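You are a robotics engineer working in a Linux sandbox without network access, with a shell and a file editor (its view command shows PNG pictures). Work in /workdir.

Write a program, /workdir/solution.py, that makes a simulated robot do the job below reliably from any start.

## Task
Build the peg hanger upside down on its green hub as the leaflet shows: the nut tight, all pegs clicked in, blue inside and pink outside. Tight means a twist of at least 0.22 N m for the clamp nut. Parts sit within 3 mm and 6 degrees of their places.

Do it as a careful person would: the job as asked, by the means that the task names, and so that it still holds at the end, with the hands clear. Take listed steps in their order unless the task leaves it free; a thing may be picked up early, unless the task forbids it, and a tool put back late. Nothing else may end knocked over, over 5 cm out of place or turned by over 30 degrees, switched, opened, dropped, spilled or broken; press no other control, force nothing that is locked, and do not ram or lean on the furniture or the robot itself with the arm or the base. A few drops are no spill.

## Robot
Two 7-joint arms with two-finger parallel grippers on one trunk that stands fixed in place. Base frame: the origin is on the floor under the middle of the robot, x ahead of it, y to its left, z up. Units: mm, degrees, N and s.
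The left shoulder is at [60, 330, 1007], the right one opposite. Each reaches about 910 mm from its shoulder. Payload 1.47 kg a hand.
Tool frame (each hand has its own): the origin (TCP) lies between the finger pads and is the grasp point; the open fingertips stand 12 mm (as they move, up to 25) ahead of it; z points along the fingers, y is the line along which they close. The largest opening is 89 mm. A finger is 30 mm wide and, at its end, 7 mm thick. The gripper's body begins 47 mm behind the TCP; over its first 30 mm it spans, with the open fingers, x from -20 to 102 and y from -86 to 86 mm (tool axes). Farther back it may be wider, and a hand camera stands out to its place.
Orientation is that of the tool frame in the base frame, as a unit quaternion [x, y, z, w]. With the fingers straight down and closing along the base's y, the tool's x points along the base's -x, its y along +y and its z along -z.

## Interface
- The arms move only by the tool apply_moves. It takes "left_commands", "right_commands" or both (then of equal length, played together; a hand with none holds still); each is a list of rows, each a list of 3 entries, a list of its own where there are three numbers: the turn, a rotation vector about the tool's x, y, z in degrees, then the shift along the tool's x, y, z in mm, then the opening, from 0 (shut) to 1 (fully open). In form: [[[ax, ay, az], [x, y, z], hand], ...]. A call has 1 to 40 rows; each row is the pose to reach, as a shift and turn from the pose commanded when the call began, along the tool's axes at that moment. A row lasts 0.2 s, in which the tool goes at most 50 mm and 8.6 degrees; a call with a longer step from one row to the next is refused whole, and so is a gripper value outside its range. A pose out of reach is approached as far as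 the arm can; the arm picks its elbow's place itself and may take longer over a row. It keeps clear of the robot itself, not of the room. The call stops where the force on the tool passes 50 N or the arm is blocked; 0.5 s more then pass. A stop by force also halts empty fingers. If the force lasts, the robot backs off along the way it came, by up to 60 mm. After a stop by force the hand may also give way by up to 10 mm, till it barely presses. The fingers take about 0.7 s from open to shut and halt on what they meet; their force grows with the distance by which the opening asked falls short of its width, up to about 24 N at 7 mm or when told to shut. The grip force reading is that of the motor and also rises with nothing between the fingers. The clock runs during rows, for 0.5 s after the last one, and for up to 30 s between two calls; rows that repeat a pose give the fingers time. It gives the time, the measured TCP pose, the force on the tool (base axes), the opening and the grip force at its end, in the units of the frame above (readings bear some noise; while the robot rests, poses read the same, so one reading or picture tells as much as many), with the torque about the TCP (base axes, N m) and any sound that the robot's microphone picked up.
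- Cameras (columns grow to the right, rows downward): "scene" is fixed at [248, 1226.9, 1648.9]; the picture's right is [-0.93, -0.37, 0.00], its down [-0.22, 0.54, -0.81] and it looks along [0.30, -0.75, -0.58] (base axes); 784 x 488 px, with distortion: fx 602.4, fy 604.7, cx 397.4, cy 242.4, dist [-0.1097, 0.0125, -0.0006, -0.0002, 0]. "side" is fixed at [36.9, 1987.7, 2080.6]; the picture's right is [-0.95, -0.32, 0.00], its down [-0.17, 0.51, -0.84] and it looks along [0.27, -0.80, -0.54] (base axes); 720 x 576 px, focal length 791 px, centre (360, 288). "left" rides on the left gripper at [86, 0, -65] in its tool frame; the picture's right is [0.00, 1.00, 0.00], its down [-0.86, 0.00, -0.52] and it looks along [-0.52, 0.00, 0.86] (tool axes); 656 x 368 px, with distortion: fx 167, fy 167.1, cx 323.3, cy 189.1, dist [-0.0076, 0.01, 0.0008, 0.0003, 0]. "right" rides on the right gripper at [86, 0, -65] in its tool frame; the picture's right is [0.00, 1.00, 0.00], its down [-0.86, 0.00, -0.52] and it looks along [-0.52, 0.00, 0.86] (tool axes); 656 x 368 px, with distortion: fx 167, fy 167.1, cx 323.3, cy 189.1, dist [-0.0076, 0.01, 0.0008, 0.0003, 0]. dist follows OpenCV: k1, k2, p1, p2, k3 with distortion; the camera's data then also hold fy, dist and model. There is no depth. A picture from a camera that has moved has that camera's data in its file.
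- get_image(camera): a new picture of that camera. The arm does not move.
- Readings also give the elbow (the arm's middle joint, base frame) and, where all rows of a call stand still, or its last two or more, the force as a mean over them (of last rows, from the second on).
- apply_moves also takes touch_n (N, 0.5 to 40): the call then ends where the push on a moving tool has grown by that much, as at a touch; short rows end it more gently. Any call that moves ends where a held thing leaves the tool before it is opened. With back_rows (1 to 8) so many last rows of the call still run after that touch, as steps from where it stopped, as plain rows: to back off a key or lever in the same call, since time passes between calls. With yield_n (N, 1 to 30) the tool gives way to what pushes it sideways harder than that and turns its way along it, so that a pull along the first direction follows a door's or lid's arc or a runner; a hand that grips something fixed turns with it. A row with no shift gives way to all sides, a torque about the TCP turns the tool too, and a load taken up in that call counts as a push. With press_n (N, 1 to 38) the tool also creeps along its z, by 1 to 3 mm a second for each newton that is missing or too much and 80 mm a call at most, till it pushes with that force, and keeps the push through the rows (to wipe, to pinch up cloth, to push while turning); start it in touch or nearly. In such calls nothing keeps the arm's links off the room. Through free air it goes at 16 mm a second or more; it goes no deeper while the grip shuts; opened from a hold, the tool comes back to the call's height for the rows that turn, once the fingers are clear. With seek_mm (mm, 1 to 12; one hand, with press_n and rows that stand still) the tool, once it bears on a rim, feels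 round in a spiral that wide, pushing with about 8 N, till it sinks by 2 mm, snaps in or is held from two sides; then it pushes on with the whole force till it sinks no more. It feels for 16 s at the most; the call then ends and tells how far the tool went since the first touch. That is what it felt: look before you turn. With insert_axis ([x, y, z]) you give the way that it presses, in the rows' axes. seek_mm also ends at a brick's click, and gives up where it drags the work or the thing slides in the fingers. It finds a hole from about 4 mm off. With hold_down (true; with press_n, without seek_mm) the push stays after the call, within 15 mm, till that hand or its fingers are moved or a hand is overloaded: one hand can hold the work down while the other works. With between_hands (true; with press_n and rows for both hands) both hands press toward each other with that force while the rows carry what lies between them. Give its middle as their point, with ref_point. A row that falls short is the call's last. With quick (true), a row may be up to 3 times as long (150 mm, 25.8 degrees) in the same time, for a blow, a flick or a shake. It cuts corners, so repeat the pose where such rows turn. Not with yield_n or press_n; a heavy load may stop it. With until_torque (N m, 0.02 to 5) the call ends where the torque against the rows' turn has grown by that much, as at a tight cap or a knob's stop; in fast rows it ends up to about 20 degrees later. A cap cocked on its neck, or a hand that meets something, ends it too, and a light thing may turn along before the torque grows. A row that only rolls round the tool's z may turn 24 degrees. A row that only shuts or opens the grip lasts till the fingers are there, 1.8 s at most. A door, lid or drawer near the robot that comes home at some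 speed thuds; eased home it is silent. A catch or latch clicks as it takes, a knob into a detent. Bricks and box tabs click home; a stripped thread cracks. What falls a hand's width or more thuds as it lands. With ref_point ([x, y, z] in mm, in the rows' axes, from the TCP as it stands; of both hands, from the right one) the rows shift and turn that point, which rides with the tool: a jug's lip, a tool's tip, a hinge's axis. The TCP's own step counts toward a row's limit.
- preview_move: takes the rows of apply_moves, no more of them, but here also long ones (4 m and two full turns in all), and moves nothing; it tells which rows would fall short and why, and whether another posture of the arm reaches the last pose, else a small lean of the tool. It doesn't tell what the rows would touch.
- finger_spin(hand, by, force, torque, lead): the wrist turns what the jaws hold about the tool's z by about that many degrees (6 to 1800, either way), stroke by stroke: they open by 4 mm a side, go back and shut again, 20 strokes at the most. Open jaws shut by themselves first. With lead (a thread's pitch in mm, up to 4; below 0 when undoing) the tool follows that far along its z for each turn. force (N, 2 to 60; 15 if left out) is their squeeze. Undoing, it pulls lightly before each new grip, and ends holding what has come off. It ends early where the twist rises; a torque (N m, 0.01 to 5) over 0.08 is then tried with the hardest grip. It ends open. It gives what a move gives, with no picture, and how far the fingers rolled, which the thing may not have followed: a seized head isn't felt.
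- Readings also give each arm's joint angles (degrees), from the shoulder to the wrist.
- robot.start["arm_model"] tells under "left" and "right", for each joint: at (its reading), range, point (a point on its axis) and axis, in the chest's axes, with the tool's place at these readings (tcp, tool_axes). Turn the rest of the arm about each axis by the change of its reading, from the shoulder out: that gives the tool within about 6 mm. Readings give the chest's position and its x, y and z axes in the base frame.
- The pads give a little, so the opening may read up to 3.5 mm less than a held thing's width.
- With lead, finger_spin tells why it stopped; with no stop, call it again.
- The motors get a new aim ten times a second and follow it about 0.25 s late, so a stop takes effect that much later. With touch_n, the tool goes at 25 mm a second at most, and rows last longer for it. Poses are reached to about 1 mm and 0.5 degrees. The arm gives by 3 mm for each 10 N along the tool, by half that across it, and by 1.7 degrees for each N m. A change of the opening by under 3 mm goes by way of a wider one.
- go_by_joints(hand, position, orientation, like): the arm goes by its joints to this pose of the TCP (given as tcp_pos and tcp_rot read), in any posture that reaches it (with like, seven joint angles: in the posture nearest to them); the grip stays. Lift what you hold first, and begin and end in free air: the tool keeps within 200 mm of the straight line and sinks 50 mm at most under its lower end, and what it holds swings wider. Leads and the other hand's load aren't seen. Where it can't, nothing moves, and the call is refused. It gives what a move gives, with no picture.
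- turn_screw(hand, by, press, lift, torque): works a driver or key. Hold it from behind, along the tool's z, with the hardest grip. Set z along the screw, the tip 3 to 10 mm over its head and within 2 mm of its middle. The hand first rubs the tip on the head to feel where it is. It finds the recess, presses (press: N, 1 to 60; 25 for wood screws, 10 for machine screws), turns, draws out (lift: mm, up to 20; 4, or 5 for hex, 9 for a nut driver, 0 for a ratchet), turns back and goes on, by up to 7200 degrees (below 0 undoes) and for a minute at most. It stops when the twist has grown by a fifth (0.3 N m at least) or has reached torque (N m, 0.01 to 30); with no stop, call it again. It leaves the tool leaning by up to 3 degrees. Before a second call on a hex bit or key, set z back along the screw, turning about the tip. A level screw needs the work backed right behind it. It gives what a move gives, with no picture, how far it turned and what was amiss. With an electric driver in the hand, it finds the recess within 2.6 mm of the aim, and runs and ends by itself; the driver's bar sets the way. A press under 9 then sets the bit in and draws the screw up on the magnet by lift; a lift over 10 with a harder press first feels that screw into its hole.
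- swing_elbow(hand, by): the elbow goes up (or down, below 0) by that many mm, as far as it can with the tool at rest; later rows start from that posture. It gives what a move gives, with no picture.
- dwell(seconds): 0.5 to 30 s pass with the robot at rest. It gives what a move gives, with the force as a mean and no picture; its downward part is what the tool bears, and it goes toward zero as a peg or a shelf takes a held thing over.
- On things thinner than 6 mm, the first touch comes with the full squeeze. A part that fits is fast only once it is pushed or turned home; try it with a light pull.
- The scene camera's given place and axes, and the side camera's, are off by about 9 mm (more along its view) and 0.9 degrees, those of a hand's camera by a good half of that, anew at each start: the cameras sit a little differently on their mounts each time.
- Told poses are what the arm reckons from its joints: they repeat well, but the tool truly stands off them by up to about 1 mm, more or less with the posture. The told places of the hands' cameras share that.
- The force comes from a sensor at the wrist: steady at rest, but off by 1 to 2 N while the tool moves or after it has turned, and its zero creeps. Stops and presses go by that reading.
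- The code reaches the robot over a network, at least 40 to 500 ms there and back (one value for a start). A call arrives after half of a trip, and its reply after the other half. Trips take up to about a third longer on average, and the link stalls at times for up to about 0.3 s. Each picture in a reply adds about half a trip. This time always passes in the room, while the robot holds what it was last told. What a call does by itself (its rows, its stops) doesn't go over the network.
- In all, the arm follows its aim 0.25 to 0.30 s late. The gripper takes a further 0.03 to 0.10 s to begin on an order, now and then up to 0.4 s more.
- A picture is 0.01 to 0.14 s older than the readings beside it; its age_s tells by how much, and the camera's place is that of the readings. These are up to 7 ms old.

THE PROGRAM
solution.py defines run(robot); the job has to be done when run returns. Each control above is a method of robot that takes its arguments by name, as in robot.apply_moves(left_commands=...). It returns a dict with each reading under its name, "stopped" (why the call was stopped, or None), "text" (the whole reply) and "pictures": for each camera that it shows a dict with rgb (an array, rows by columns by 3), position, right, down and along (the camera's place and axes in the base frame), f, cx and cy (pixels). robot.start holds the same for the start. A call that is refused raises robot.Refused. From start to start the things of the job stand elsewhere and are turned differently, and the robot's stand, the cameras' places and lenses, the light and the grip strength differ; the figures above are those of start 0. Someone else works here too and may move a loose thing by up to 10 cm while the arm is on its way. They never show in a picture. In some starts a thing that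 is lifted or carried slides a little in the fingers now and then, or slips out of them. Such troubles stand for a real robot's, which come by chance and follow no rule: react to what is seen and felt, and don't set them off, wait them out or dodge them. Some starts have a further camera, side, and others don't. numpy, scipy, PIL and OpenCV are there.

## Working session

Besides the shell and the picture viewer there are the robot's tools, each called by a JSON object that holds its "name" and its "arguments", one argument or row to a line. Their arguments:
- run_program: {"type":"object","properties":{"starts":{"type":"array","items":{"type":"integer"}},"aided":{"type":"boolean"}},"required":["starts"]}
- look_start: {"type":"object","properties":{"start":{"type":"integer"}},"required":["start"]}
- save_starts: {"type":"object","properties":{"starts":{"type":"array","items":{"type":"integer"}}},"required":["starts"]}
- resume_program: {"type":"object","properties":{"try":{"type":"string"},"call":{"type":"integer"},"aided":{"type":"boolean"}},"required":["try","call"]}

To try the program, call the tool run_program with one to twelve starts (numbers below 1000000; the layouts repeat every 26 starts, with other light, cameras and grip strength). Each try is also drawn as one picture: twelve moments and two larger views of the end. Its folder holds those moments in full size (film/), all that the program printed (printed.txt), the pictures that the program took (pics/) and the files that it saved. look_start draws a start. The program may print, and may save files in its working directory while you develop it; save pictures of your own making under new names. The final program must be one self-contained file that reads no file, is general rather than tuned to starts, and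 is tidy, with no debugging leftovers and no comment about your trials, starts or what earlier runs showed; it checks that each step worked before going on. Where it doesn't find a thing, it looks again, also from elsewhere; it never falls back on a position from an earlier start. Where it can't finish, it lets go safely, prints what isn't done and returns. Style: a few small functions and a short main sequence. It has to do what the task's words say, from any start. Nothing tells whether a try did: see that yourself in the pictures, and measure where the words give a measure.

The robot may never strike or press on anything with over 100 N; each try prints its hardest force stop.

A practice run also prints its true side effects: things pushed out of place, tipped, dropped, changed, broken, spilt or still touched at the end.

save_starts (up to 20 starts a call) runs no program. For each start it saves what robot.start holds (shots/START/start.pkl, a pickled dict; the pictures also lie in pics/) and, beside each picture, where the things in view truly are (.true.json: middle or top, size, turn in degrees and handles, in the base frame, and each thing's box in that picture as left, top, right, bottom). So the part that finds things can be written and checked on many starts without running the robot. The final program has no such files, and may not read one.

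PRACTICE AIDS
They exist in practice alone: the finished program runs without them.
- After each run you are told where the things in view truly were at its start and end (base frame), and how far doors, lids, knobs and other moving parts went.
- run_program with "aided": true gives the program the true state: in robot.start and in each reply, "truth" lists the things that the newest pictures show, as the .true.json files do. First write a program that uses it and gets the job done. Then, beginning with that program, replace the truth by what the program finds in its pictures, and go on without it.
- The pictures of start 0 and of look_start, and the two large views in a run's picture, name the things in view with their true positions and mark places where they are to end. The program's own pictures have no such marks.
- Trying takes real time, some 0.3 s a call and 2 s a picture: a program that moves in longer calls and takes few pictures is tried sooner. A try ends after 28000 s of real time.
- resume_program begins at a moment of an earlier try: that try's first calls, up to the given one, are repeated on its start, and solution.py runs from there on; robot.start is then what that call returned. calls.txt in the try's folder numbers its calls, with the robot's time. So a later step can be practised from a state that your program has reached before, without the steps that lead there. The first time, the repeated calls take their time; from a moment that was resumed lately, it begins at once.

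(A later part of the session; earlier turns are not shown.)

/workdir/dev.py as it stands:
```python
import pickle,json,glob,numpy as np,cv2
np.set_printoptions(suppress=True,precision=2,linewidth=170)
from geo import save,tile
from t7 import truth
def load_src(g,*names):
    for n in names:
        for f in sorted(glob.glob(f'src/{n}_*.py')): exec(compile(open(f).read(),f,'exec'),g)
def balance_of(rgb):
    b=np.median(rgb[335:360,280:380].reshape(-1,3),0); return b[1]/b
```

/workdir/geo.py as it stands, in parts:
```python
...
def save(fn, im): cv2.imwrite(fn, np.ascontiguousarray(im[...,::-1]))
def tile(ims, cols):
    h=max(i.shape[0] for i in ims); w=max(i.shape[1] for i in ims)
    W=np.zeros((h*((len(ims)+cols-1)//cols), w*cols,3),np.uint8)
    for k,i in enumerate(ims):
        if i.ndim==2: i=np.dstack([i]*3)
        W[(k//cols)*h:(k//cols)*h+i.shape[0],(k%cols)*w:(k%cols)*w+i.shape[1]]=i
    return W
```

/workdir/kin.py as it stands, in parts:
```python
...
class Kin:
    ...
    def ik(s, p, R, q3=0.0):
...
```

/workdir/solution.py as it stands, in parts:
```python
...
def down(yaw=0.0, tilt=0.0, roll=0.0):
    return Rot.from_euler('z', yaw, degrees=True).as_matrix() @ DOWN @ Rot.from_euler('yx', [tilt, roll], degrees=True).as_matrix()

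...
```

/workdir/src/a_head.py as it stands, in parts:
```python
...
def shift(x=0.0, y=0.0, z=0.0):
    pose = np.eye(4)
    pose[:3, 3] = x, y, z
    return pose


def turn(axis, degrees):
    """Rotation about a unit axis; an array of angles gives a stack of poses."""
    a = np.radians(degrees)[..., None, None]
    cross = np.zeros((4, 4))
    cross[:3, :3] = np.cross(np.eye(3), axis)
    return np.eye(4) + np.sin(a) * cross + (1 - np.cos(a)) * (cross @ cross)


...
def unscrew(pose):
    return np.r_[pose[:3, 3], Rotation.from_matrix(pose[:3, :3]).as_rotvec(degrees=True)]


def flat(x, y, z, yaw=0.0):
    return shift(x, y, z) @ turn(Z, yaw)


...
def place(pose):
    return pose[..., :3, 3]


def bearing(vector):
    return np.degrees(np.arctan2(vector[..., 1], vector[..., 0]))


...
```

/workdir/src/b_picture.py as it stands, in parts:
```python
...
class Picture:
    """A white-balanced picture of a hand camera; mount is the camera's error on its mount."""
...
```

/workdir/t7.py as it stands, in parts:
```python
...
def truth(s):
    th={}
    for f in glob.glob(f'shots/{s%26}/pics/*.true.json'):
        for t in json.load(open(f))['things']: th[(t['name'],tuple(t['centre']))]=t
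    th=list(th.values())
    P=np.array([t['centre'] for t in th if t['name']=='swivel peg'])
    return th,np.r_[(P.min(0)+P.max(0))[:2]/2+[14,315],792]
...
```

```bash
cd /workdir && cat solution.py && cat t7.py t8.py && cat geo.py mont.py && ls start0/pics runs shots/0 shots/0/pics
```

```text
import numpy as np, pickle, cv2
from scipy.spatial.transform import Rotation as Rot

DOWN = np.diag([-1.0, 1.0, -1.0])
def down(yaw=0.0, tilt=0.0, roll=0.0):
    return Rot.from_euler('z', yaw, degrees=True).as_matrix() @ DOWN @ Rot.from_euler('yx', [tilt, roll], degrees=True).as_matrix()

class Hand:
    def __init__(s, robot, name):
        s.robot, s.name = robot, name
        s.take(robot.start); s.grip = 1.0; s.log = []
    def take(s, r):
        s.r = r
        s.p = np.array(r[s.name + '_tcp_pos'], float)
        s.R = Rot.from_quat(r[s.name + '_tcp_rot']).as_matrix()
        s.F = np.array(r[s.name + '_ft_force']); s.w = r[s.name + '_grip_width']
        return r
    def rows(s, rows, **k):
        return s.take(s.robot.apply_moves(**{s.name + '_commands': rows}, **k))
    def move(s, p, R=None, grip=None, step=45, turn=8, hold=0, **k):
        R = s.R if R is None else R
        if grip is not None: s.grip = grip
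        d = s.R.T @ (np.array(p, float) - s.p)
        w = Rot.from_matrix(s.R.T @ R).as_rotvec(degrees=True)
        n = int(max(1, np.ceil(np.linalg.norm(d) / step), np.ceil(np.linalg.norm(w) / turn)))
        rows = [[list(w * i / n), list(d * i / n), s.grip] for i in range(1, n + 1)]
        rows += [rows[-1]] * hold
        return s.rows(rows, **k)
    def shot(s, tag=''):
        r = s.robot.get_image(camera=s.name)
        pic = r['pictures'][s.name]
        s.log.append(dict(tag=tag, pic=pic, p=s.p.copy(), R=s.R.copy(), w=s.w))
        return pic
    def save(s):
        pickle.dump(s.log, open(s.name + '_log.pkl', 'wb'))
import numpy as np
from scipy.spatial.transform import Rotation as Rot
def spin(axis, deg):
    a = np.radians(np.asarray(deg, float))[..., None, None]
    K = np.cross(np.eye(3), np.asarray(axis, float)[..., None, :])
    return np.eye(3) + np.sin(a) * K + (1 - np.cos(a)) * (K @ K)
class Kin:
    def __init__(s, start, name):
        m = start['arm_model'][name]
        chest = np.array(start['chest position'])
        s.at, s.range = np.array(m['at']), np.array(m['range'])
        s.point = np.array(m['point']) + chest
        s.axis = np.array(m['axis']); s.axis /= np.linalg.norm(s.axis, axis=1)[:, None]
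        s.tcp = np.array(m['tcp']) + chest
        s.R = Rot.from_matrix(np.array(m['tool_axes']).T).as_matrix()
    def fk(s, q):
        q = np.atleast_2d(q); n = len(q)
        A = np.tile(np.eye(3), (n, 1, 1)); t = np.zeros((n, 3)); P, X = [], []
        for j in range(7):
            P.append(A @ s.point[j] + t); X.append(A @ s.axis[j])
            A = A @ spin(s.axis[j], q[:, j] - s.at[j])
            t = P[-1] - A @ s.point[j]
        return A @ s.tcp + t, A @ s.R, np.stack(P, 1), np.stack(X, 1)
    def ik(s, p, R, q3=0.0):
        p = np.atleast_2d(np.array(p, float)); R = np.array(R).reshape(-1, 3, 3); n = len(p)
        d = p - 200 * R[:, :, 2] - s.point[0]; side = np.sign(s.axis[0, 2])
        az = np.degrees(np.arctan2(d[:, 1], d[:, 0]))
        q = np.tile([0, 30, q3, 75, 0, 60, 0.], (n, 1)); q[:, 0] = side * az
        for it in range(40):
            t, A, P, X = s.fk(q)
            if it == 0:
                B = A.transpose(0, 2, 1) @ R
                q[:, 6] = side * -np.degrees(np.arctan2(B[:, 1, 0] - B[:, 0, 1], B[:, 0, 0] + B[:, 1, 1])) * -1
                continue
            e = np.c_[(p - t) / 300, Rot.from_matrix(R @ A.transpose(0, 2, 1)).as_rotvec()]
            J = np.concatenate([np.cross(X, t[:, None] - P) / 300, X], 2); J[:, 2] = 0
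            dq = np.degrees(J @ np.linalg.solve(J.transpose(0, 2, 1) @ J + 1e-3 * np.eye(6), e[..., None]))[..., 0]
            q += dq / np.maximum(1, abs(dq).max(1) / 25)[:, None]
            q[:, 3] = np.maximum(q[:, 3], 27)
        q[:, 6] = (q[:, 6] + 180) % 360 - 180
        return q, np.linalg.norm(e, axis=1) * 300

def pose(yaw, tilt=0.0):
    return down(yaw + 180, tilt)
CAM, ALONG = np.array([86, 0, -65.]), np.array([-0.5175, 0, 0.8557])
def goj(h, k, p, R):
    q, e = k.ik(p, R)
    r = h.take(h.robot.go_by_joints(hand=h.name, position=[float(x) for x in p], orientation=[float(x) for x in Rot.from_matrix(R).as_quat()], like=[float(x) for x in q[0]]))
def path(h, k, p, R):
    q1, e = k.ik(p, R); q0, _ = k.ik(h.p, h.R)
    n = 2
    while True:
        P, A, _, _ = k.fk(q0 + np.linspace(0, 1, n + 1)[:, None] * (q1 - q0))
        if np.linalg.norm(np.diff(P, axis=0), axis=1).max() < 45 and Rot.from_matrix(A[:-1].transpose(0, 2, 1) @ A[1:]).magnitude().max() < np.radians(7.5): break
        n += 1
    P, A = P[1:], A[1:]
    for i in range(0, n, 36):
        rows = [[list(Rot.from_matrix(h.R.T @ a).as_rotvec(degrees=True)), list(h.R.T @ (x - h.p)), h.grip] for x, a in zip(P[i:i + 36], A[i:i + 36])]
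        r = h.rows(rows + [rows[-1]] * 3)
    print(h.name, np.round(p), np.round(q1[0]), e.round(1), '->', np.round(h.p - p, 1), r[h.name + '_joint angles'], r['t'])
def view(h, k, target, dyaw, dist, lean):
    d = target - k.point[0]; az = np.degrees(np.arctan2(d[1], d[0]))
    for t in range(lean, 60, 5):
        R = spin([np.sin(np.radians(az)), -np.cos(np.radians(az)), 0], t) @ pose(az + dyaw)
        p = target - R @ (CAM + dist * ALONG)
        q, e = k.ik(p, R)
        if e[0] < 1 and q[0, 3] > 45: break
    path(h, k, p, R); h.shot('cal')
def run(robot):
    H = {n: Hand(robot, n) for n in ('right', 'left')}
    K = {n: Kin(robot.start, n) for n in H}
    th = robot.start['truth']
    print(str(th)[:300])
    th = th['things'] if isinstance(th, dict) and 'things' in th else th
    P = np.array([t['centre'] for t in th if t['name'] == 'swivel peg'])
    hub = np.r_[(P.min(0) + P.max(0))[:2] / 2 + [14, 315], 792]
    park = lambda s: (np.array([400, 400 * s, 1050]), pose(0, 0))
    for n, s in (('right', -1), ('left', 1)):
        goj(H[n], K[n], *park(s))
    for n, s in (('right', -1), ('left', 1)):
        h, k = H[n], K[n]
        for y in (330, 50):
            R = pose(0, 31); path(h, k, np.array([580, y * s, 1100]) - R @ CAM, R); h.shot('survey')
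        for v in ((0, 260, 25), (-140, 190, 0), (-70, 170, 0), (0, 170, 0), (70, 170, 0), (140, 190, 0), (100, 200, 30), (0, 160, 35)):
            view(h, k, hub, *v)
        path(h, k, h.p + [0, 0, 60], h.R)
        if n == 'right':
            for v in ((0, 230, 20), (90, 220, 10), (-90, 220, 10)):
                view(h, k, hub + [-14, -315, -10], *v); h.log[-1]['tag'] = 'rack'
        else:
            for v in ((0, 260, 25), (90, 250, 0), (-90, 250, 0)):
                view(h, k, hub + [-40, 270, -60], *v); h.log[-1]['tag'] = 'arms'
        path(h, k, *park(s))
        h.save()
from geo import *
import json,glob
np.set_printoptions(suppress=True,precision=2,linewidth=170)
def truth(s):
    th={}
    for f in glob.glob(f'shots/{s%26}/pics/*.true.json'):
        for t in json.load(open(f))['things']: th[(t['name'],tuple(t['centre']))]=t
    th=list(th.values())
    P=np.array([t['centre'] for t in th if t['name']=='swivel peg'])
    return th,np.r_[(P.min(0)+P.max(0))[:2]/2+[14,315],792]
if __name__=='__main__':
  ims=[]
  for s in range(26):
    st=pickle.load(open(f'shots/{s}/start.pkl','rb'))
    im=np.zeros((200,200,3),np.uint8)
    for n in ('left','right'):
        rgb=cv2.GaussianBlur(st['pictures'][n]['rgb'].astype(np.float32),(0,0),1.0)+4
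        body=np.median(rgb[335:360,280:380].reshape(-1,3),0)
        l=np.log(rgb[:320]); u=l[...,1]-l[...,0]; v=l[...,2]-l[...,1]
        if s<8: print(s,n,body,np.log(body[1]/body[0]).round(2),np.log(body[2]/body[1]).round(2))
        i=np.clip(100-v*100,0,199).astype(int); j=np.clip(100+u*100,0,199).astype(int)
        im[i,j]=np.clip(rgb[:320]*1.4,0,255)
    im[::50,::4]=255; im[::4,::50]=255
    ims.append(im)
  save('tmp/a.png',tile(ims,7))
from dev import *
load_src(globals(),'a','b')
import time
def pics(s,n,tags):
    L=pickle.load(open(f'runs/005_start{s}/{n}_log.pkl','rb')); st=pickle.load(open(f'shots/{s}/start.pkl','rb'))
    b=balance_of(st['pictures'][n]['rgb'])
    return [Picture(l['pic'],b,np.zeros(6),None) for l in L if l['tag'] in tags]
def walls(pic,pose,pts,nrm,low,high):
    eye=apply(inv(pose),place(pic.pose))
    z=np.where(((eye-pts)*nrm).sum(1)>0,low,high)
    return apply(pose,pts+z[:,None]*Z), nrm@pose[:3,:3].T
ANG=np.array([a for a in np.arange(0,360,3.) if not 8<abs((a+36)%72-36)<22])
def jig(pic,hub,sh):
    R,T,W,top,bot,Lr=sh
    yield (pic,*walls(pic,hub,R*ring(ANG),ring(ANG),-T,0),'green')
    P=np.array([[r,s*W,0] for r in np.arange(90,166,7.5) for s in(-1,1)]); N=np.sign(P)*Y
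    Rm=turn(Z,np.arange(5)*72.)[:,:3,:3]
    P=np.concatenate([P@r.T for r in Rm]);N=np.concatenate([N@r.T for r in Rm])
    yield (pic,*walls(pic,hub,P,N,bot,top),'wood')
    P=np.array([[Lr,y,0] for y in(-10,10)]);N=np.array([X,X])
    P=np.concatenate([P@r.T for r in Rm]);N=np.concatenate([N@r.T for r in Rm])
    yield (pic,*walls(pic,hub,P,N,bot,top),'wood')
if __name__=='__main__':
  ims=[]
  for s in (0,3,7,11,12,22):
    th,h=truth(s)
    for n in('left','right'):
        t=time.time();P=pics(s,n,('cal',))
        sh=[46,5,14,-5,-17,172]
        def model(x):
            m=screw(x[:6]);hub=flat(*x[6:10])
            for p in P:
                p.pose=p.told@m
                yield from jig(p,hub,x[10:])
        x,met=fit(model,np.r_[np.zeros(6),h,0,sh],np.r_[[6]*3,[.6]*3,10,10,10,3,[1]*6],(12,6,3,1.5))
        print(s,n,x[:6],x[6:9]-h,x[9].round(2),x[10:],[np.mean(np.concatenate(met[k::3])).round(2) for k in range(3)],round(time.time()-t,1))
        if n=='left' and s in(0,3):
            for i in (2,7):
                p=P[i];im=cv2.resize(np.clip(p.rgb,0,255).astype(np.uint8),None,fx=2,fy=2,interpolation=cv2.INTER_CUBIC)
                for o,m in zip(jig(p,flat(*x[6:10]),x[10:]),met[3*i:]):
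                    for uv,g in zip(p.project(o[1]),m): cv2.circle(im,tuple(np.round((uv*2+.5)*16).astype(int)),16,(255,255,0) if g else (255,0,0),-1,cv2.LINE_AA,4)
                ims.append(im[:600,256:1056])
  save('tmp/a.png',tile(ims,2))
import numpy as np, cv2, pickle
from scipy.spatial.transform import Rotation as Rot
class Cam:
    def __init__(s, pic, dp=(0,0,0), dr=(0,0,0)):
        s.rgb = pic['rgb']
        R = np.array([pic['right'], pic['down'], pic['along']], float).T
        u,_,v = np.linalg.svd(R); R = u@v
        s.p = np.array(pic['position'], float) + R @ np.array(dp, float)
        s.R = R @ Rot.from_rotvec(dr, degrees=True).as_matrix()
        s.f = np.array([pic['f'], pic.get('fy', pic['f'])]); s.c = np.array([pic['cx'], pic['cy']])
        s.k = np.array(pic.get('dist', np.zeros(5)), float)
    def distort(s, x, y):
        k1,k2,p1,p2,k3 = s.k; r2 = x*x+y*y
        g = 1+r2*(k1+r2*(k2+r2*k3))
        return x*g+2*p1*x*y+p2*(r2+2*x*x), y*g+p1*(r2+2*y*y)+2*p2*x*y
    def project(s, P):
        q = (np.asarray(P, float)-s.p) @ s.R
        z = np.maximum(q[...,2], 1e-3)
        x,y = s.distort(np.clip(q[...,0]/z,-2.6,2.6), np.clip(q[...,1]/z,-2.6,2.6))
        return np.stack([x,y],-1)*s.f+s.c
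    def ray(s, uv):
        d = (np.asarray(uv, float)-s.c)/s.f; x = d.copy()
        for _ in range(30):
            x = x+0.7*(d-np.stack(s.distort(x[...,0],x[...,1]),-1))
        v = np.concatenate([x, np.ones_like(x[...,:1])],-1) @ s.R.T
        return v/np.linalg.norm(v,axis=-1,keepdims=True)
    def on(s, uv, z):
        v = s.ray(uv); return s.p+v*((z-s.p[2])/v[...,2:])
    def sample(s, P, interp=cv2.INTER_CUBIC):
        uv = s.project(P).astype(np.float32)
        return cv2.remap(s.rgb, uv[...,0], uv[...,1], interp)
    def ortho(s, x0,x1,y0,y1,z,res):
        X,Y = np.meshgrid(np.arange(x0,x1,res), np.arange(y0,y1,res), indexing='ij')
        return s.sample(np.stack([X,Y,np.full_like(X,z)],-1))
def save(fn, im): cv2.imwrite(fn, np.ascontiguousarray(im[...,::-1]))
def tile(ims, cols):
    h=max(i.shape[0] for i in ims); w=max(i.shape[1] for i in ims)
    W=np.zeros((h*((len(ims)+cols-1)//cols), w*cols,3),np.uint8)
    for k,i in enumerate(ims):
        if i.ndim==2: i=np.dstack([i]*3)
        W[(k//cols)*h:(k//cols)*h+i.shape[0],(k%cols)*w:(k%cols)*w+i.shape[1]]=i
    return W
import sys
from PIL import Image, ImageDraw
# usage: mont.py out cols scale [crop l,t,r,b] files...
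out, cols, sc = sys.argv[1], int(sys.argv[2]), float(sys.argv[3])
fs = sys.argv[4:]; crop=None
if ',' in fs[0]: crop=tuple(map(int,fs[0].split(','))); fs=fs[1:]
ims=[Image.open(f).convert('RGB') for f in fs]
if crop: ims=[i.crop(crop) for i in ims]
ims=[i.resize((int(i.width*sc),int(i.height*sc)),Image.BICUBIC) for i in ims]
w=max(i.width for i in ims);h=max(i.height for i in ims)
W=Image.new('RGB',(w*cols,h*((len(ims)+cols-1)//cols)))
for k,i in enumerate(ims):
    ImageDraw.Draw(i).text((2,2),'/'.join(fs[k].split('/')[-1:]),fill=(255,255,0))
    W.paste(i,((k%cols)*w,(k//cols)*h))
W.save(out)
runs:
003_start0
004_start0
005_start0
005_start11
005_start12
005_start22
005_start3
005_start7

shots/0:
pics
start.pkl

shots/0/pics:
000_left.json
000_left.png
000_left.true.json
000_right.json
000_right.png
000_right.true.json
000_scene.json
000_scene.png
000_scene.true.json
000_side.json
000_side.png
000_side.true.json

start0/pics:
000_left.json
000_left.png
000_right.json
000_right.png
000_scene.json
000_scene.png
000_side.json
000_side.png
```

View /workdir/start0/pics/000_scene.png

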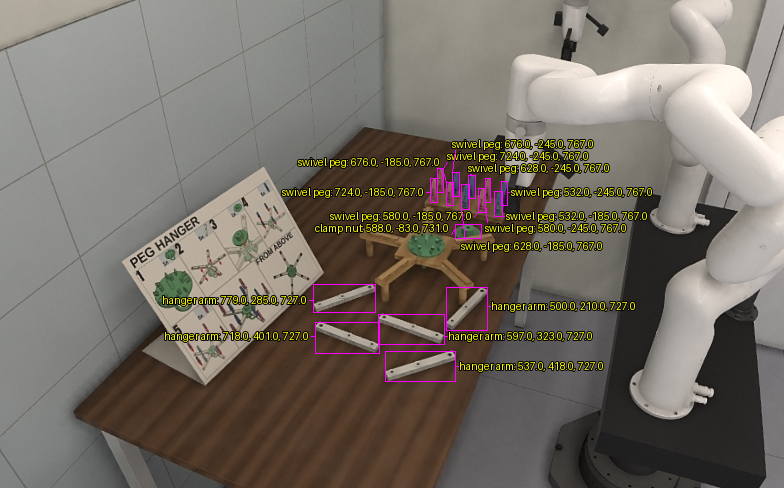

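```bash
cd /workdir && python -c "
from dev import *
c=pickle.load(open('tmp/cal.pkl','rb'))
for k,v in c.items(): print(k,v)
th,h=truth(0)
for t in th: print(t)
L=pickle.load(open('runs/005_start0/left_log.pkl','rb'))
ims=[cv2.resize(L[i]['pic']['rgb'],None,fx=1.3,fy=1.3,interpolation=cv2.INTER_CUBIC) for i in (0,5,9,10)]
save('tmp/a.png',tile(ims,2))
print(L[0]['pic'].keys())
"; cat runs/005_start0/calls.txt | head -20; ls runs/005_start0
```

```text
(0, 'left') [  6.92   2.01  -5.13   0.2    0.72  -0.5  642.2   99.82 792.55   0.19]
(0, 'right') [ -3.56   0.7   -1.24  -0.16   0.12   0.11 642.54  99.79 793.24   0.14]
(3, 'left') [ -5.8    1.22   0.43   0.39  -0.02  -0.29 442.3   51.1  793.11  -0.13]
(3, 'right') [  1.46   0.93   1.07  -0.05  -0.28   0.19 442.74  49.76 793.72  -0.14]
(7, 'left') [ -4.86  -1.51   8.35   0.15   0.26   0.38 693.23   0.35 792.92  -0.17]
(7, 'right') [  1.35   0.45   2.16   0.47  -0.28  -0.16 692.46   0.01 793.29  -0.36]
(11, 'left') [ -0.77  -1.13  -3.89  -0.4    0.41  -0.26 693.46   0.46 793.62  -0.07]
(11, 'right') [ -5.27   0.97  -6.25  -0.31   0.05   0.18 692.64   0.76 793.46   0.04]
(12, 'left') [ -0.12   5.19  -6.56   0.06   0.68  -0.47 643.39  50.62 793.63   0.03]
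(12, 'right') [  2.5    2.09   9.73  -0.07  -0.1    0.19 642.05  50.24 793.44  -0.15]
(22, 'left') [  3.32  -3.64   3.19   0.34  -0.04  -0.64 692.42 -49.74 793.76   0.51]
(22, 'right') [ -1.     0.78  -5.    -0.02   0.05   0.09 693.24 -50.52 793.15  -0.  ]
{'name': 'hanger arm', 'centre': [537.0, 418.0, 727.0], 'size': [153.0, 18.0, 14.0], 'yaw': 44.0, 'tilt': 0, 'foot_top_z': [720.0, 734.0], 'box': [386, 159, 423, 202]}
{'name': 'hanger arm', 'centre': [597.0, 323.0, 727.0], 'size': [153.0, 18.0, 14.0], 'yaw': 175.0, 'tilt': 0, 'foot_top_z': [720.0, 734.0], 'box': [357, 175, 377, 223]}
{'name': 'hanger arm', 'centre': [500.0, 210.0, 727.0], 'size': [153.0, 18.0, 14.0], 'yaw': 75.0, 'tilt': 0, 'foot_top_z': [720.0, 734.0], 'box': [295, 156, 357, 180]}
{'name': 'hanger arm', 'centre': [718.0, 401.0, 727.0], 'size': [153.0, 18.0, 14.0], 'yaw': 175.0, 'tilt': 0, 'foot_top_z': [720.0, 734.0], 'box': [385, 212, 397, 223]}
{'name': 'hanger arm', 'centre': [779.0, 285.0, 727.0], 'size': [153.0, 18.0, 14.0], 'yaw': 51.0, 'tilt': 0, 'foot_top_z': [720.0, 734.0], 'box': [331, 232, 365, 257]}
{'name': 'swivel peg', 'centre': [532.0, -185.0, 767.0], 'size': [18.0, 15.0, 81.0], 'yaw': 0.0, 'tilt': 0, 'foot_top_z': [727.0, 808.0], 'box': [137, 178, 170, 197]}
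{'name': 'swivel peg', 'centre': [580.0, -185.0, 767.0], 'size': [18.0, 15.0, 81.0], 'yaw': 0.0, 'tilt': 0, 'foot_top_z': [727.0, 808.0], 'box': [148, 194, 179, 215]}
{'name': 'swivel peg', 'centre': [628.0, -245.0, 767.0], 'size': [18.0, 15.0, 81.0], 'yaw': 0.0, 'tilt': 0, 'foot_top_z': [727.0, 808.0], 'box': [133, 210, 164, 230]}
{'name': 'swivel peg', 'centre': [676.0, -185.0, 767.0], 'size': [18.0, 15.0, 81.0], 'yaw': 0.0, 'tilt': 0, 'foot_top_z': [727.0, 808.0], 'box': [168, 222, 193, 244]}
{'name': 'swivel peg', 'centre': [532.0, -245.0, 767.0], 'size': [18.0, 15.0, 81.0], 'yaw': 0.0, 'tilt': 0, 'foot_top_z': [727.0, 808.0], 'box': [106, 178, 146, 197]}
{'name': 'swivel peg', 'centre': [724.0, -245.0, 767.0], 'size': [18.0, 15.0, 81.0], 'yaw': 0.0, 'tilt': 0, 'foot_top_z': [727.0, 808.0], 'box': [154, 234, 176, 256]}
{'name': 'swivel peg', 'centre': [628.0, -185.0, 767.0], 'size': [18.0, 15.0, 81.0], 'yaw': 0.0, 'tilt': 0, 'foot_top_z': [727.0, 808.0], 'box': [159, 209, 186, 231]}
{'name': 'swivel peg', 'centre': [724.0, -185.0, 767.0], 'size': [18.0, 15.0, 81.0], 'yaw': 0.0, 'tilt': 0, 'foot_top_z': [727.0, 808.0], 'box': [177, 234, 199, 256]}
{'name': 'swivel peg', 'centre': [676.0, -245.0, 767.0], 'size': [18.0, 15.0, 81.0], 'yaw': 0.0, 'tilt': 0, 'foot_top_z': [727.0, 808.0], 'box': [144, 228, 169, 244]}
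{'name': 'swivel peg', 'centre': [580.0, -245.0, 767.0], 'size': [18.0, 15.0, 81.0], 'yaw': 0.0, 'tilt': 0, 'foot_top_z': [727.0, 808.0], 'box': [120, 194, 156, 215]}
{'name': 'clamp nut', 'centre': [588.0, -83.0, 731.0], 'size': [72.0, 72.0, 22.0], 'yaw': 47.0, 'tilt': 0, 'foot_top_z': [720.0, 742.0], 'box': [204, 185, 233, 207]}
dict_keys(['position', 'right', 'down', 'along', 'f', 'cx', 'cy', 'fy', 'dist', 'model', 'age_s', 'rgb'])
1 3.8 s go_by_joints
2 7.5 s go_by_joints
3 9.9 s apply_moves
4 10.1 s get_image
5 12.9 s apply_moves
6 13.2 s get_image
7 15.8 s apply_moves
8 16.1 s get_image
9 21.4 s apply_moves
10 21.6 s get_image
11 25.1 s apply_moves
12 25.3 s get_image
13 28.8 s apply_moves
14 29.0 s get_image
15 32.5 s apply_moves
16 32.7 s get_image
17 36.2 s apply_moves
18 36.4 s get_image
19 39.3 s apply_moves
20 39.5 s get_image
calls.txt
film
film.png
left_log.pkl
pics
printed.txt
right_log.pkl
solution.py
```

View /workdir/tmp/a.png

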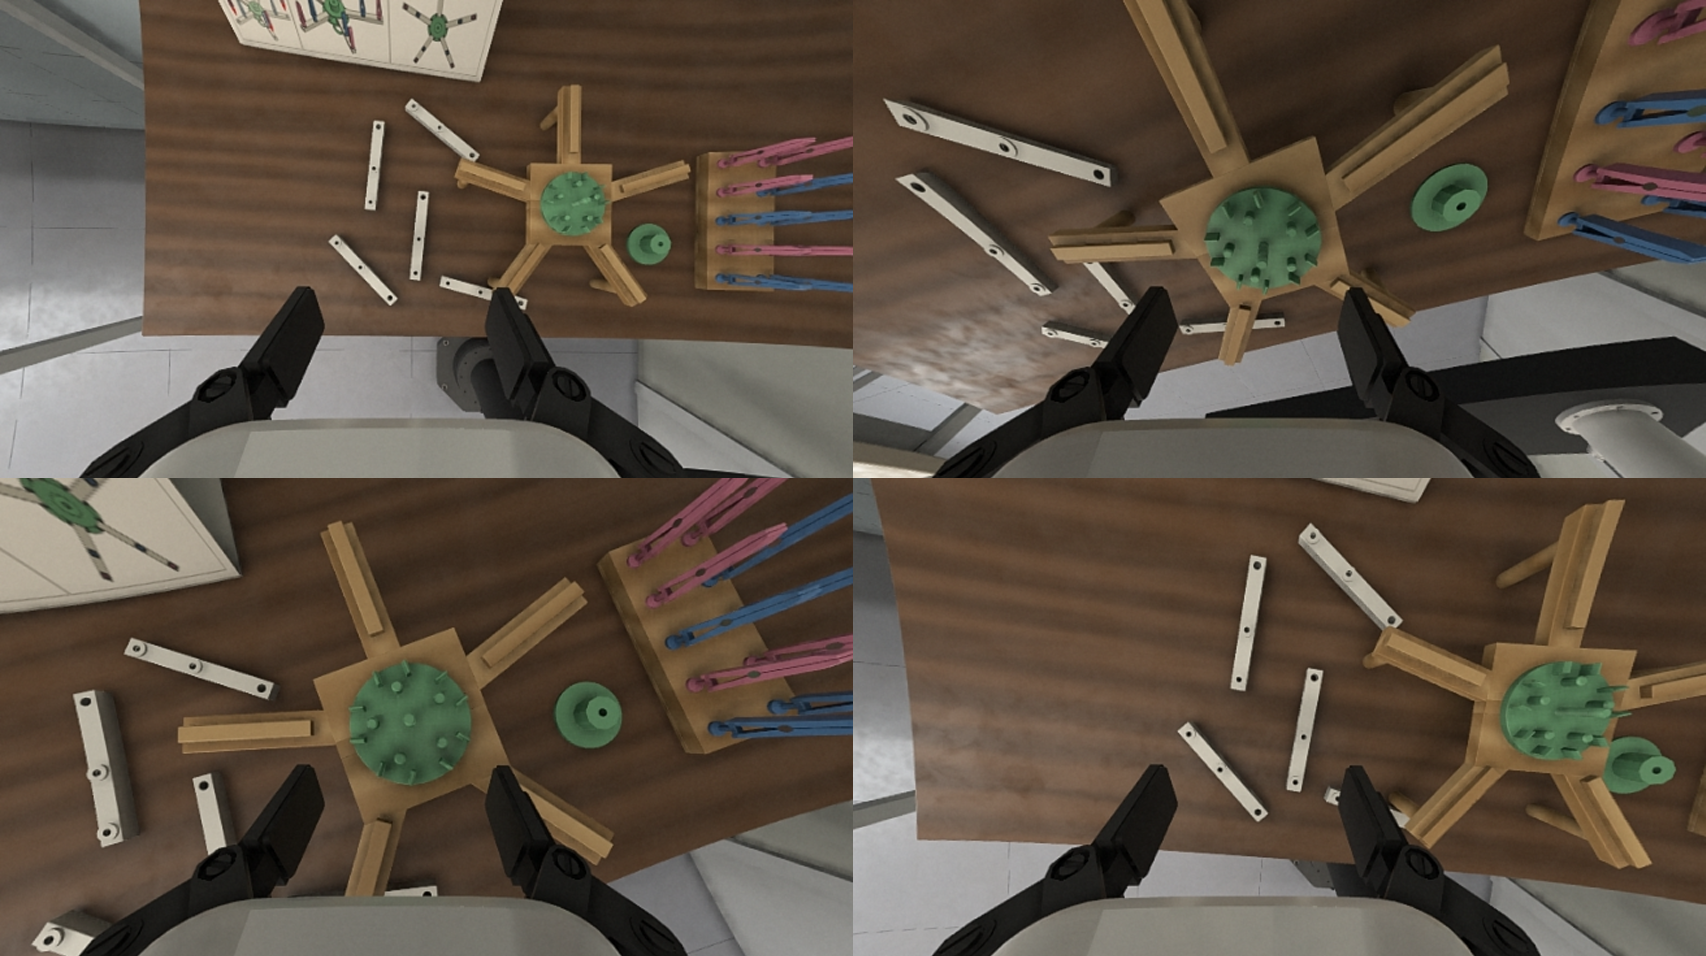

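```bash
cd /workdir && cat > src/c_hand.py <<'EOF'


# ---------------------------------------------------------------- hands

class Hand:
    """One arm with its gripper and its camera."""

    def __init__(self, robot, name):
        self.robot, self.name, self.side = robot, name, 1 if name == "left" else -1
        model, chest = robot.start["arm_model"][name], np.array(robot.start["chest position"])
        self.zero, self.limits = np.array(model["at"]), np.array(model["range"])
        self.points = np.array(model["point"]) + chest
        self.axes = np.array(model["axis"]) / np.linalg.norm(model["axis"], axis=1, keepdims=True)
        self.zero_pose = shift(*(model["tcp"] + chest))
        self.zero_pose[:3, :3] = Rotation.from_matrix(np.transpose(model["tool_axes"])).as_matrix()
        body = np.median(robot.start["pictures"][name]["rgb"][335:360, 280:380].reshape(-1, 3), 0)
        self.balance, self.mount, self.opening = body[1] / body, np.zeros(6), 89.0
        self.read(robot.start)

    def read(self, reply):
        self.reply = reply
        self.pose = shift(*reply[self.name + "_tcp_pos"])
        self.pose[:3, :3] = Rotation.from_quat(reply[self.name + "_tcp_rot"]).as_matrix()
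        self.width, self.force = reply[self.name + "_grip_width"], np.array(reply[self.name + "_ft_force"])
        self.joints = np.array(reply[self.name + "_joint angles"])
        return reply

    def forward(self, joints):
        """Tool poses for rows of joint angles, with each joint's point and axis."""
        frame, points, axes = np.tile(np.eye(4), (len(joints), 1, 1)), [], []
        for point, axis, angle in zip(self.points, self.axes, (joints - self.zero).T):
            points.append(frame[:, :3] @ np.r_[point, 1])
            axes.append(frame[:, :3, :3] @ axis)
            frame = frame @ (shift(*point) @ turn(axis, angle) @ shift(*-point))
        return frame @ self.zero_pose, np.stack(points, 1), np.stack(axes, 1)

    def solve(self, poses):
        """Joint angles with the elbow up for a stack of poses, and whether each is well within reach."""
        poses = np.reshape(poses, (-1, 4, 4))
        joints = np.tile([0, 30, 0, 75, 0, 60, 0.0], (len(poses), 1))
        joints[:, 0] = np.sign(self.axes[0, 2]) * bearing(place(poses) - 200 * poses[:, :3, 2] - self.points[0])
        roll = inv(self.forward(joints)[0]) @ poses
        joints[:, 6] = np.sign(self.axes[0, 2]) * bearing(roll[:, :2, 0] + roll[:, 1::-1, 1] * [1, -1])
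        for _ in range(25):
            tools, points, axes = self.forward(joints)
            twist = Rotation.from_matrix(poses[:, :3, :3] @ tools[:, :3, :3].transpose(0, 2, 1)).as_rotvec()
            error = np.c_[(place(poses) - place(tools)) / 300, twist]
            slope = np.concatenate([np.cross(axes, place(tools)[:, None] - points) / 300, axes], 2)
            slope[:, 2] = 0
            step = slope @ np.linalg.solve(slope.transpose(0, 2, 1) @ slope + 1e-3 * np.eye(6), error[..., None])
            joints += np.degrees(step[..., 0]) / np.maximum(1, abs(step).max(1) / 0.45)
            joints[:, 3] = np.maximum(joints[:, 3], 33)
        joints[:, 6] = (joints[:, 6] + 180) % 360 - 180
        inside = ((joints > self.limits[:, 0] + 6) & (joints < self.limits[:, 1] - 6)).all(1)
        return joints, inside & (np.linalg.norm(error, axis=1) < 0.002)

    def swing(self, pose):
        """Goes to a pose by the joints."""
        self.read(self.robot.go_by_joints(
            hand=self.name, position=place(pose).tolist(), like=self.solve(pose)[0][0].tolist(),
            orientation=Rotation.from_matrix(pose[:3, :3]).as_quat().tolist()))

    def move(self, *poses, opening=None, step=30.0, rest=0, **options):
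        """Goes through the poses in straight lines; tells why the call was stopped, if it was."""
        self.opening = self.opening if opening is None else opening
        rows, last = [], np.zeros(6)
        for pose in poses or [self.pose]:
            goal = unscrew(inv(self.pose) @ pose)
            count = 1 + int(max(np.linalg.norm(goal[:3] - last[:3]) / step, np.linalg.norm(goal[3:] - last[3:]) / 7))
            rows += [[row[3:].tolist(), row[:3].tolist(), self.opening / 89]
                     for row in np.linspace(last, goal, count + 1)[1:]]
            last = goal
        rows += rows[-1:] * rest
        return self.read(self.robot.apply_moves(**{self.name + "_commands": rows}, **options))["stopped"]

    def settle(self, pose):
        for _ in range(3):
            self.move(pose, step=15, rest=1)
            if (abs(unscrew(inv(self.pose) @ pose)) < 0.2).all():
                break

    def look(self):
        return Picture(self.robot.get_image(camera=self.name)["pictures"][self.name], self.balance, self.mount, self.pose)


def pointing(yaw, tilt=0.0):
    """Fingers down with the camera on the side of yaw, then tilted so that they point that way."""
    return turn(Z, yaw) @ turn(X, 180) @ turn(Y, tilt)
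EOF
cat > build.sh <<'EOF'
#!/bin/bash
# usage: build.sh parts... -> solution.py
cd /workdir; : > solution.py
for p in "$@"; do if [ -f "$p" ]; then cat "$p" >> solution.py; else cat src/${p}_*.py >> solution.py; fi; done
python -m py_compile solution.py
EOF
chmod +x build.sh
cat > t10.py <<'EOF'
from dev import *
load_src(globals(),'a','b','c')
import kin, lib0, time
class R: start=pickle.load(open('shots/0/start.pkl','rb'))
print(abs(pointing(40,20)[:3,:3]-lib0.down(220,20)).max())
for n in('left','right'):
    h=Hand(R,n);k=kin.Kin(R.start,n)
    rng=np.random.default_rng(0)
    P=np.array([shift(rng.uniform(300,800),rng.uniform(-300,300)+h.side*200,rng.uniform(740,1000))@pointing(rng.uniform(-180,180),rng.uniform(-30,40)) for _ in range(500)])
    t=time.time();q,ok=h.solve(P);t=time.time()-t
    q2,e=k.ik(P[:,:3,3],P[:,:3,:3])
    print(t,ok.mean(),(e<.6).mean(),np.percentile(abs(q-q2)[ok].max(1),[50,90,99,100]),h.limits.T)
EOF
python t10.py
```

```text
1.2246467991473532e-16
0.04120635986328125 0.794 0.854 [0. 0. 0. 0.] [[-175. -116. -175.   -3. -175.  -95. -175.]
 [ 175.  118.  175.  181.  175.  178.  175.]]
0.04138660430908203 0.796 0.84 [0.   0.   0.   0.11] [[-175. -116. -175.   -3. -175.  -95. -175.]
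 [ 175.  118.  175.  181.  175.  178.  175.]]
```

```bash
cd /workdir && cat > tmp/m1.py <<'EOF'

import pickle
LOG = []
def snap(h, tag):
    r = h.robot.get_image(camera=h.name)
    LOG.append(dict(tag=tag, hand=h.name, pic=r['pictures'][h.name], tool=h.pose.copy(), w=h.width))
def say(h, tag, ref=None):
    r = h.reply
    print(tag, 't', r['t'], 'p', np.round(place(h.pose) if ref is None else place(h.pose) - place(ref), 1), 'F', r[h.name + '_ft_force'], 'T', r[h.name + '_ft_torque'], 'w', h.width, r['stopped'], [v for k, v in r.items() if 'sound' in k])
def run(robot):
    L, R = Hand(robot, 'left'), Hand(robot, 'right')
    th = robot.start['truth']
    hub = flat(642.3, 99.8, 793)
    R.swing(shift(400, -400, 1050) @ pointing(0)); L.swing(shift(400, 400, 1050) @ pointing(0))
    arms = [flat(*t['centre'][:2], 720, t['yaw']) @ shift(-66.5) for t in th if t['name'] == 'hanger arm']
    arms.sort(key=lambda a: a[0, 3])
    h = L
    for i, arm in enumerate(arms):
        goal = hub @ turn(Z, 72 * i) @ shift(28)
        best = None
        for s in (45, 55):
          for flip in (180, 0):
            for tilt in (0, 15, -15, 30, -30, 40, -40):
                g = shift(s, 0, 2.5 + 16 * abs(np.sin(np.radians(tilt)))) @ pointing(flip, tilt) @ shift(z=-24)
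                q, ok = h.solve([arm @ g, shift(z=130) @ arm @ g, goal @ g, shift(z=60) @ goal @ g])
                if ok.all() and best is None: best = g; print('arm', i, s, flip, tilt)
        g = best
        h.swing(shift(z=150) @ arm @ g)
        h.move(shift(z=30) @ arm @ g, opening=42); h.settle(shift(z=30) @ arm @ g); snap(h, f'pre{i}')
        h.move(arm @ g, step=10, touch_n=6); say(h, 'down', arm @ g)
        h.move(opening=0); say(h, 'shut', arm @ g)
        h.move(shift(z=150) @ arm @ g); snap(h, f'held{i}')
        h.swing(shift(z=80) @ goal @ g)
        h.move(shift(z=16) @ goal @ g); h.settle(shift(z=16) @ goal @ g); snap(h, f'over{i}'); say(h, 'over', goal @ g)
        h.move(shift(z=-1) @ goal @ g, step=2, touch_n=3); say(h, 'touch', goal @ g); snap(h, f'touch{i}')
        if h.pose[2, 3] - (goal @ g)[2, 3] > 3:
            h.move(rest=2, press_n=6, seek_mm=4, insert_axis=(h.pose[:3, :3].T @ -Z).tolist()); say(h, 'seek', goal @ g); print(h.reply['text'][:400]); snap(h, f'seek{i}')
        h.move(opening=40); 
        h.move(shift(z=40) @ h.pose); snap(h, f'left{i}')
        h.move(shift(z=60) @ h.pose)
    print(h.reply['text'], h.reply.keys())
    h.swing(shift(400, 400, 1050) @ pointing(0))
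    pickle.dump(LOG, open('log.pkl', 'wb'))
EOF
./build.sh a b c tmp/m1.py
```

```text
(no output)
```

{"name": "run_program", "arguments": {
  "starts": [0],
  "aided": true
}}

```text
start 0: the program crashed; ended at 29 s after 19 calls; force stops 6, the hardest at 59 N; side effects: none; picture: runs/006_start0/film.png
truly, at the start (base frame, mm): hanger arm middle [537.0, 418.0, 727.0], turned 44.0 degrees; hanger arm middle [597.0, 323.0, 727.0], turned 175.0 degrees; hanger arm middle [500.0, 210.0, 727.0], turned 75.0 degrees; hanger arm middle [718.0, 401.0, 727.0], turned 175.0 degrees; hanger arm middle [779.0, 285.0, 727.0], turned 51.0 degrees; swivel peg middle [532.0, -185.0, 767.0], turned 0.0 degrees; swivel peg middle [580.0, -185.0, 767.0], turned 0.0 degrees; swivel peg middle [628.0, -245.0, 767.0], turned 0.0 degrees; swivel peg middle [676.0, -185.0, 767.0], turned 0.0 degrees; swivel peg middle [532.0, -245.0, 767.0], turned 0.0 degrees; swivel peg middle [724.0, -245.0, 767.0], turned 0.0 degrees; swivel peg middle [628.0, -185.0, 767.0], turned 0.0 degrees; swivel peg middle [724.0, -185.0, 767.0], turned 0.0 degrees; swivel peg middle [676.0, -245.0, 767.0], turned 0.0 degrees; swivel peg middle [580.0, -245.0, 767.0], turned 0.0 degrees; clamp nut middle [588.0, -83.0, 731.0], turned 47.0 degrees
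truly, at the end (base frame, mm): hanger arm middle [537.0, 418.0, 727.0], turned 44.0 degrees; hanger arm middle [597.0, 323.0, 727.0], turned 175.0 degrees; hanger arm middle [500.0, 210.0, 727.0], turned 75.0 degrees; hanger arm middle [718.0, 401.0, 727.0], turned 175.0 degrees; hanger arm middle [779.0, 285.0, 727.0], turned 51.0 degrees; swivel peg middle [532.0, -185.0, 767.0], turned 0.0 degrees; swivel peg middle [580.0, -185.0, 767.0], turned 0.0 degrees; swivel peg middle [628.0, -245.0, 767.0], turned 0.0 degrees; swivel peg middle [676.0, -185.0, 767.0], turned 0.0 degrees; swivel peg middle [532.0, -245.0, 767.0], turned 0.0 degrees; swivel peg middle [724.0, -245.0, 767.0], turned 0.0 degrees; swivel peg middle [628.0, -185.0, 767.0], turned 0.0 degrees; swivel peg middle [724.0, -185.0, 767.0], turned 0.0 degrees; swivel peg middle [676.0, -245.0, 767.0], turned 0.0 degrees; swivel peg middle [580.0, -245.0, 767.0], turned 0.0 degrees; clamp nut middle [588.0, -83.0, 731.0], turned 47.0 degrees
arm 0 45 180 0
down t 17.7 p [ 3.5 -2.6 36.1] F [-2.4, 0.6, 4.4] T [0.04, -0.09, 0.01] w 46.4 stopped in row 2 (left hand): the force on the tool changed by as much as was asked; the commanded pose now lies on the row's line, as far along as the tool got []
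shut t 19.9 p [ 5.8 -3.6 38. ] F [0.2, -0.1, 1.1] T [-0.02, -0.06, 0.0] w 33.8 stopped in row 1 (left hand): the held thing left the tool; the commanded pose is now the measured one []
over t 28.4 p [-216.9   85.3  -29.4] F [-3.7, 4.3, 0.4] T [0.06, 0.01, 0.07] w 31.5 stopped in row 4 (left hand): the force on the tool passed its limit at 53 N (the readings are from after the stop); the commanded pose is now the measured one []
Traceback (most recent call last):
  File "solution.py", line 323, in run
    h.move(shift(z=-1) @ goal @ g, step=2, touch_n=3); say(h, 'touch', goal @ g); snap(h, f'touch{i}')
    ~~~~~~^^^^^^^^^^^^^^^^^^^^^^^^^^^^^^^^^^^^^^^^^^^
  File "solution.py", line 274, in move
    return self.read(self.robot.apply_moves(**{self.name + "_commands": rows}, **options))["stopped"]
                     ~~~~~~~~~~~~~~~~~~~~~~^^^^^^^^^^^^^^^^^^^^^^^^^^^^^^^^^^^^^^^^^^^^^^
Refused: the rows must be a list of 1 to 40 entries
```

```bash
cd /workdir && sed -i 's/arms.sort(key=lambda a: a\[0, 3\])/arms = [a for a in arms if a[1, 3] > 200]/' tmp/m1.py && ./build.sh a b c tmp/m1.py
```

```text
(no output)
```

{"name": "run_program", "arguments": {
  "starts": [0],
  "aided": true
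}}

```text
start 0: the program ran to its end; ended at 154 s after 95 calls; force stops 0; side effects: none; picture: runs/007_start0/film.png
truly, at the start (base frame, mm): hanger arm middle [537.0, 418.0, 727.0], turned 44.0 degrees; hanger arm middle [597.0, 323.0, 727.0], turned 175.0 degrees; hanger arm middle [500.0, 210.0, 727.0], turned 75.0 degrees; hanger arm middle [718.0, 401.0, 727.0], turned 175.0 degrees; hanger arm middle [779.0, 285.0, 727.0], turned 51.0 degrees; swivel peg middle [532.0, -185.0, 767.0], turned 0.0 degrees; swivel peg middle [580.0, -185.0, 767.0], turned 0.0 degrees; swivel peg middle [628.0, -245.0, 767.0], turned 0.0 degrees; swivel peg middle [676.0, -185.0, 767.0], turned 0.0 degrees; swivel peg middle [532.0, -245.0, 767.0], turned 0.0 degrees; swivel peg middle [724.0, -245.0, 767.0], turned 0.0 degrees; swivel peg middle [628.0, -185.0, 767.0], turned 0.0 degrees; swivel peg middle [724.0, -185.0, 767.0], turned 0.0 degrees; swivel peg middle [676.0, -245.0, 767.0], turned 0.0 degrees; swivel peg middle [580.0, -245.0, 767.0], turned 0.0 degrees; clamp nut middle [588.0, -83.0, 731.0], turned 47.0 degrees
truly, at the end (base frame, mm): hanger arm middle [737.0, 102.0, 801.0], turned 2.0 degrees; hanger arm middle [671.0, 190.0, 801.0], turned 73.0 degrees; hanger arm middle [500.0, 210.0, 727.0], turned 75.0 degrees; hanger arm middle [567.0, 156.0, 801.0], turned 144.0 degrees; hanger arm middle [568.0, 45.0, 801.0], turned -144.0 degrees; swivel peg middle [532.0, -185.0, 767.0], turned 0.0 degrees; swivel peg middle [580.0, -185.0, 767.0], turned 0.0 degrees; swivel peg middle [628.0, -245.0, 767.0], turned 0.0 degrees; swivel peg middle [676.0, -185.0, 767.0], turned 0.0 degrees; swivel peg middle [532.0, -245.0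, 767.0], turned 0.0 degrees; swivel peg middle [724.0, -245.0, 767.0], turned 0.0 degrees; swivel peg middle [628.0, -185.0, 767.0], turned 0.0 degrees; swivel peg middle [724.0, -185.0, 767.0], turned 0.0 degrees; swivel peg middle [676.0, -245.0, 767.0], turned 0.0 degrees; swivel peg middle [580.0, -245.0, 767.0], turned 0.0 degrees; clamp nut middle [588.0, -83.0, 731.0], turned 47.0 degrees
3]
left_mean force: [-0.44, -0.45, 5.38]
left_ft_torque: [0.04, 0.01, -0.03]
left_grip_width: 17.9
left_grip_force: 23.3
left_joint angles: [12.5, 39.4, 2.9, 85.7, -1.8, 55.4, -90.7]
left_elbow: [281.0, 277.8, 1200.0]
right_tcp_pos: [399.4, -400.3, 1050.0]
right_tcp_rot: [1.0, 0.0
arm 2 45 180 0
down t 103.2 p [-0.5 -0.4  0.1] F [-0.2, -0.1, 0.1] T [0.01, -0.04, 0.01] w 42.2 None []
shut t 104.5 p [-0.5 -0.4  0.3] F [0.2, 0.1, 0.0] T [-0.02, 0.0, 0.0] w 17.9 None []
over t 113.3 p [-0.   0.2 16.3] F [-0.1, -0.1, -0.1] T [0.02, -0.02, 0.0] w 17.9 None []
touch t 116.5 p [0.3 0.2 1.1] F [0.3, 0.0, 0.1] T [-0.04, -0.03, 0.01] w 17.9 stopped in row 9 (left hand): the force on the tool changed by as much as was asked; the commanded pose now lies on the row's line, as far along as the tool got []
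arm 3 45 180 0
down t 131.1 p [ 0.5  0.  -0.3] F [0.1, 0.2, 0.0] T [-0.03, 0.0, 0.0] w 42.2 None []
shut t 132.5 p [ 0.5 -0.1 -0.4] F [0.1, -0.2, 0.0] T [0.03, 0.0, 0.01] w 17.9 None []
over t 144.2 p [ 0.2  0.2 16.2] F [0.7, 0.2, 0.1] T [-0.02, 0.08, -0.01] w 17.9 None []
touch t 147.2 p [ 0.2 -0.3  0.6] F [0.3, 0.1, 0.4] T [-0.04, 0.07, 0.02] w 17.9 stopped in row 9 (left hand): the force on the tool changed by as much as was asked; the commanded pose now lies on the row's line, as far along as the tool got []
t: 151.4
left_tcp_pos: [583.2, 57.4, 920.8]
left_tcp_rot: [0.951, 0.311, 0.0, 0.001]
left_ft_force: [0.0, -0.2, 0.3]
left_ft_torque: [0.03, 0.01, -0.01]
left_grip_width: 39.9
left_grip_force: 0.1
left_joint angles: [27.8, 25.2, -0.4, 91.2, 0.2, 63.5, 63.6]
left_elbow: [212.1, 250.0, 1249.9]
right_tcp_pos: [399.8, -400.0, 1049.9]
right_tcp_rot: [1.0, 0.0, 0.001, -0.001]
right_ft_force: [0.4, 1.4, -0.2]
right_ft_torque: [-0.21, 0.07, 0.02]
right_grip_width: 88.9
right_grip_force: 0.0
right_joint angles: [-11.9, -25.9, 0.2, 128.1, 0.2, 77.7, -11.7]
right_elbow: [-19.0, -312.9, 1294.0]
left joints allow a turn about the tool's z of: [270.0, -120.0]
chest position: [0.2, -0.1, 1007.1]
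chest axes: [[1.0, 0.0, 0.0], [0.0, 1.0, 0.0], [0.0, 0.0, 1.0]] dict_keys(['stopped', 'text', 't', 'left_tcp_pos', 'left_tcp_rot', 'left_ft_force', 'left_ft_torque', 'left_grip_width', 'left_grip_force', 'left_joint angles', 'left_elbow', 'right_tcp_pos', 'right_tcp_rot', 'right_ft_force', 'right_ft_torque', 'right_grip_width', 'right_grip_force', 'right_joint angles', 'right_elbow', "left joints allow a turn about the tool's z of", 'chest position', 'chest axes', 'truth', 'pictures'])
```

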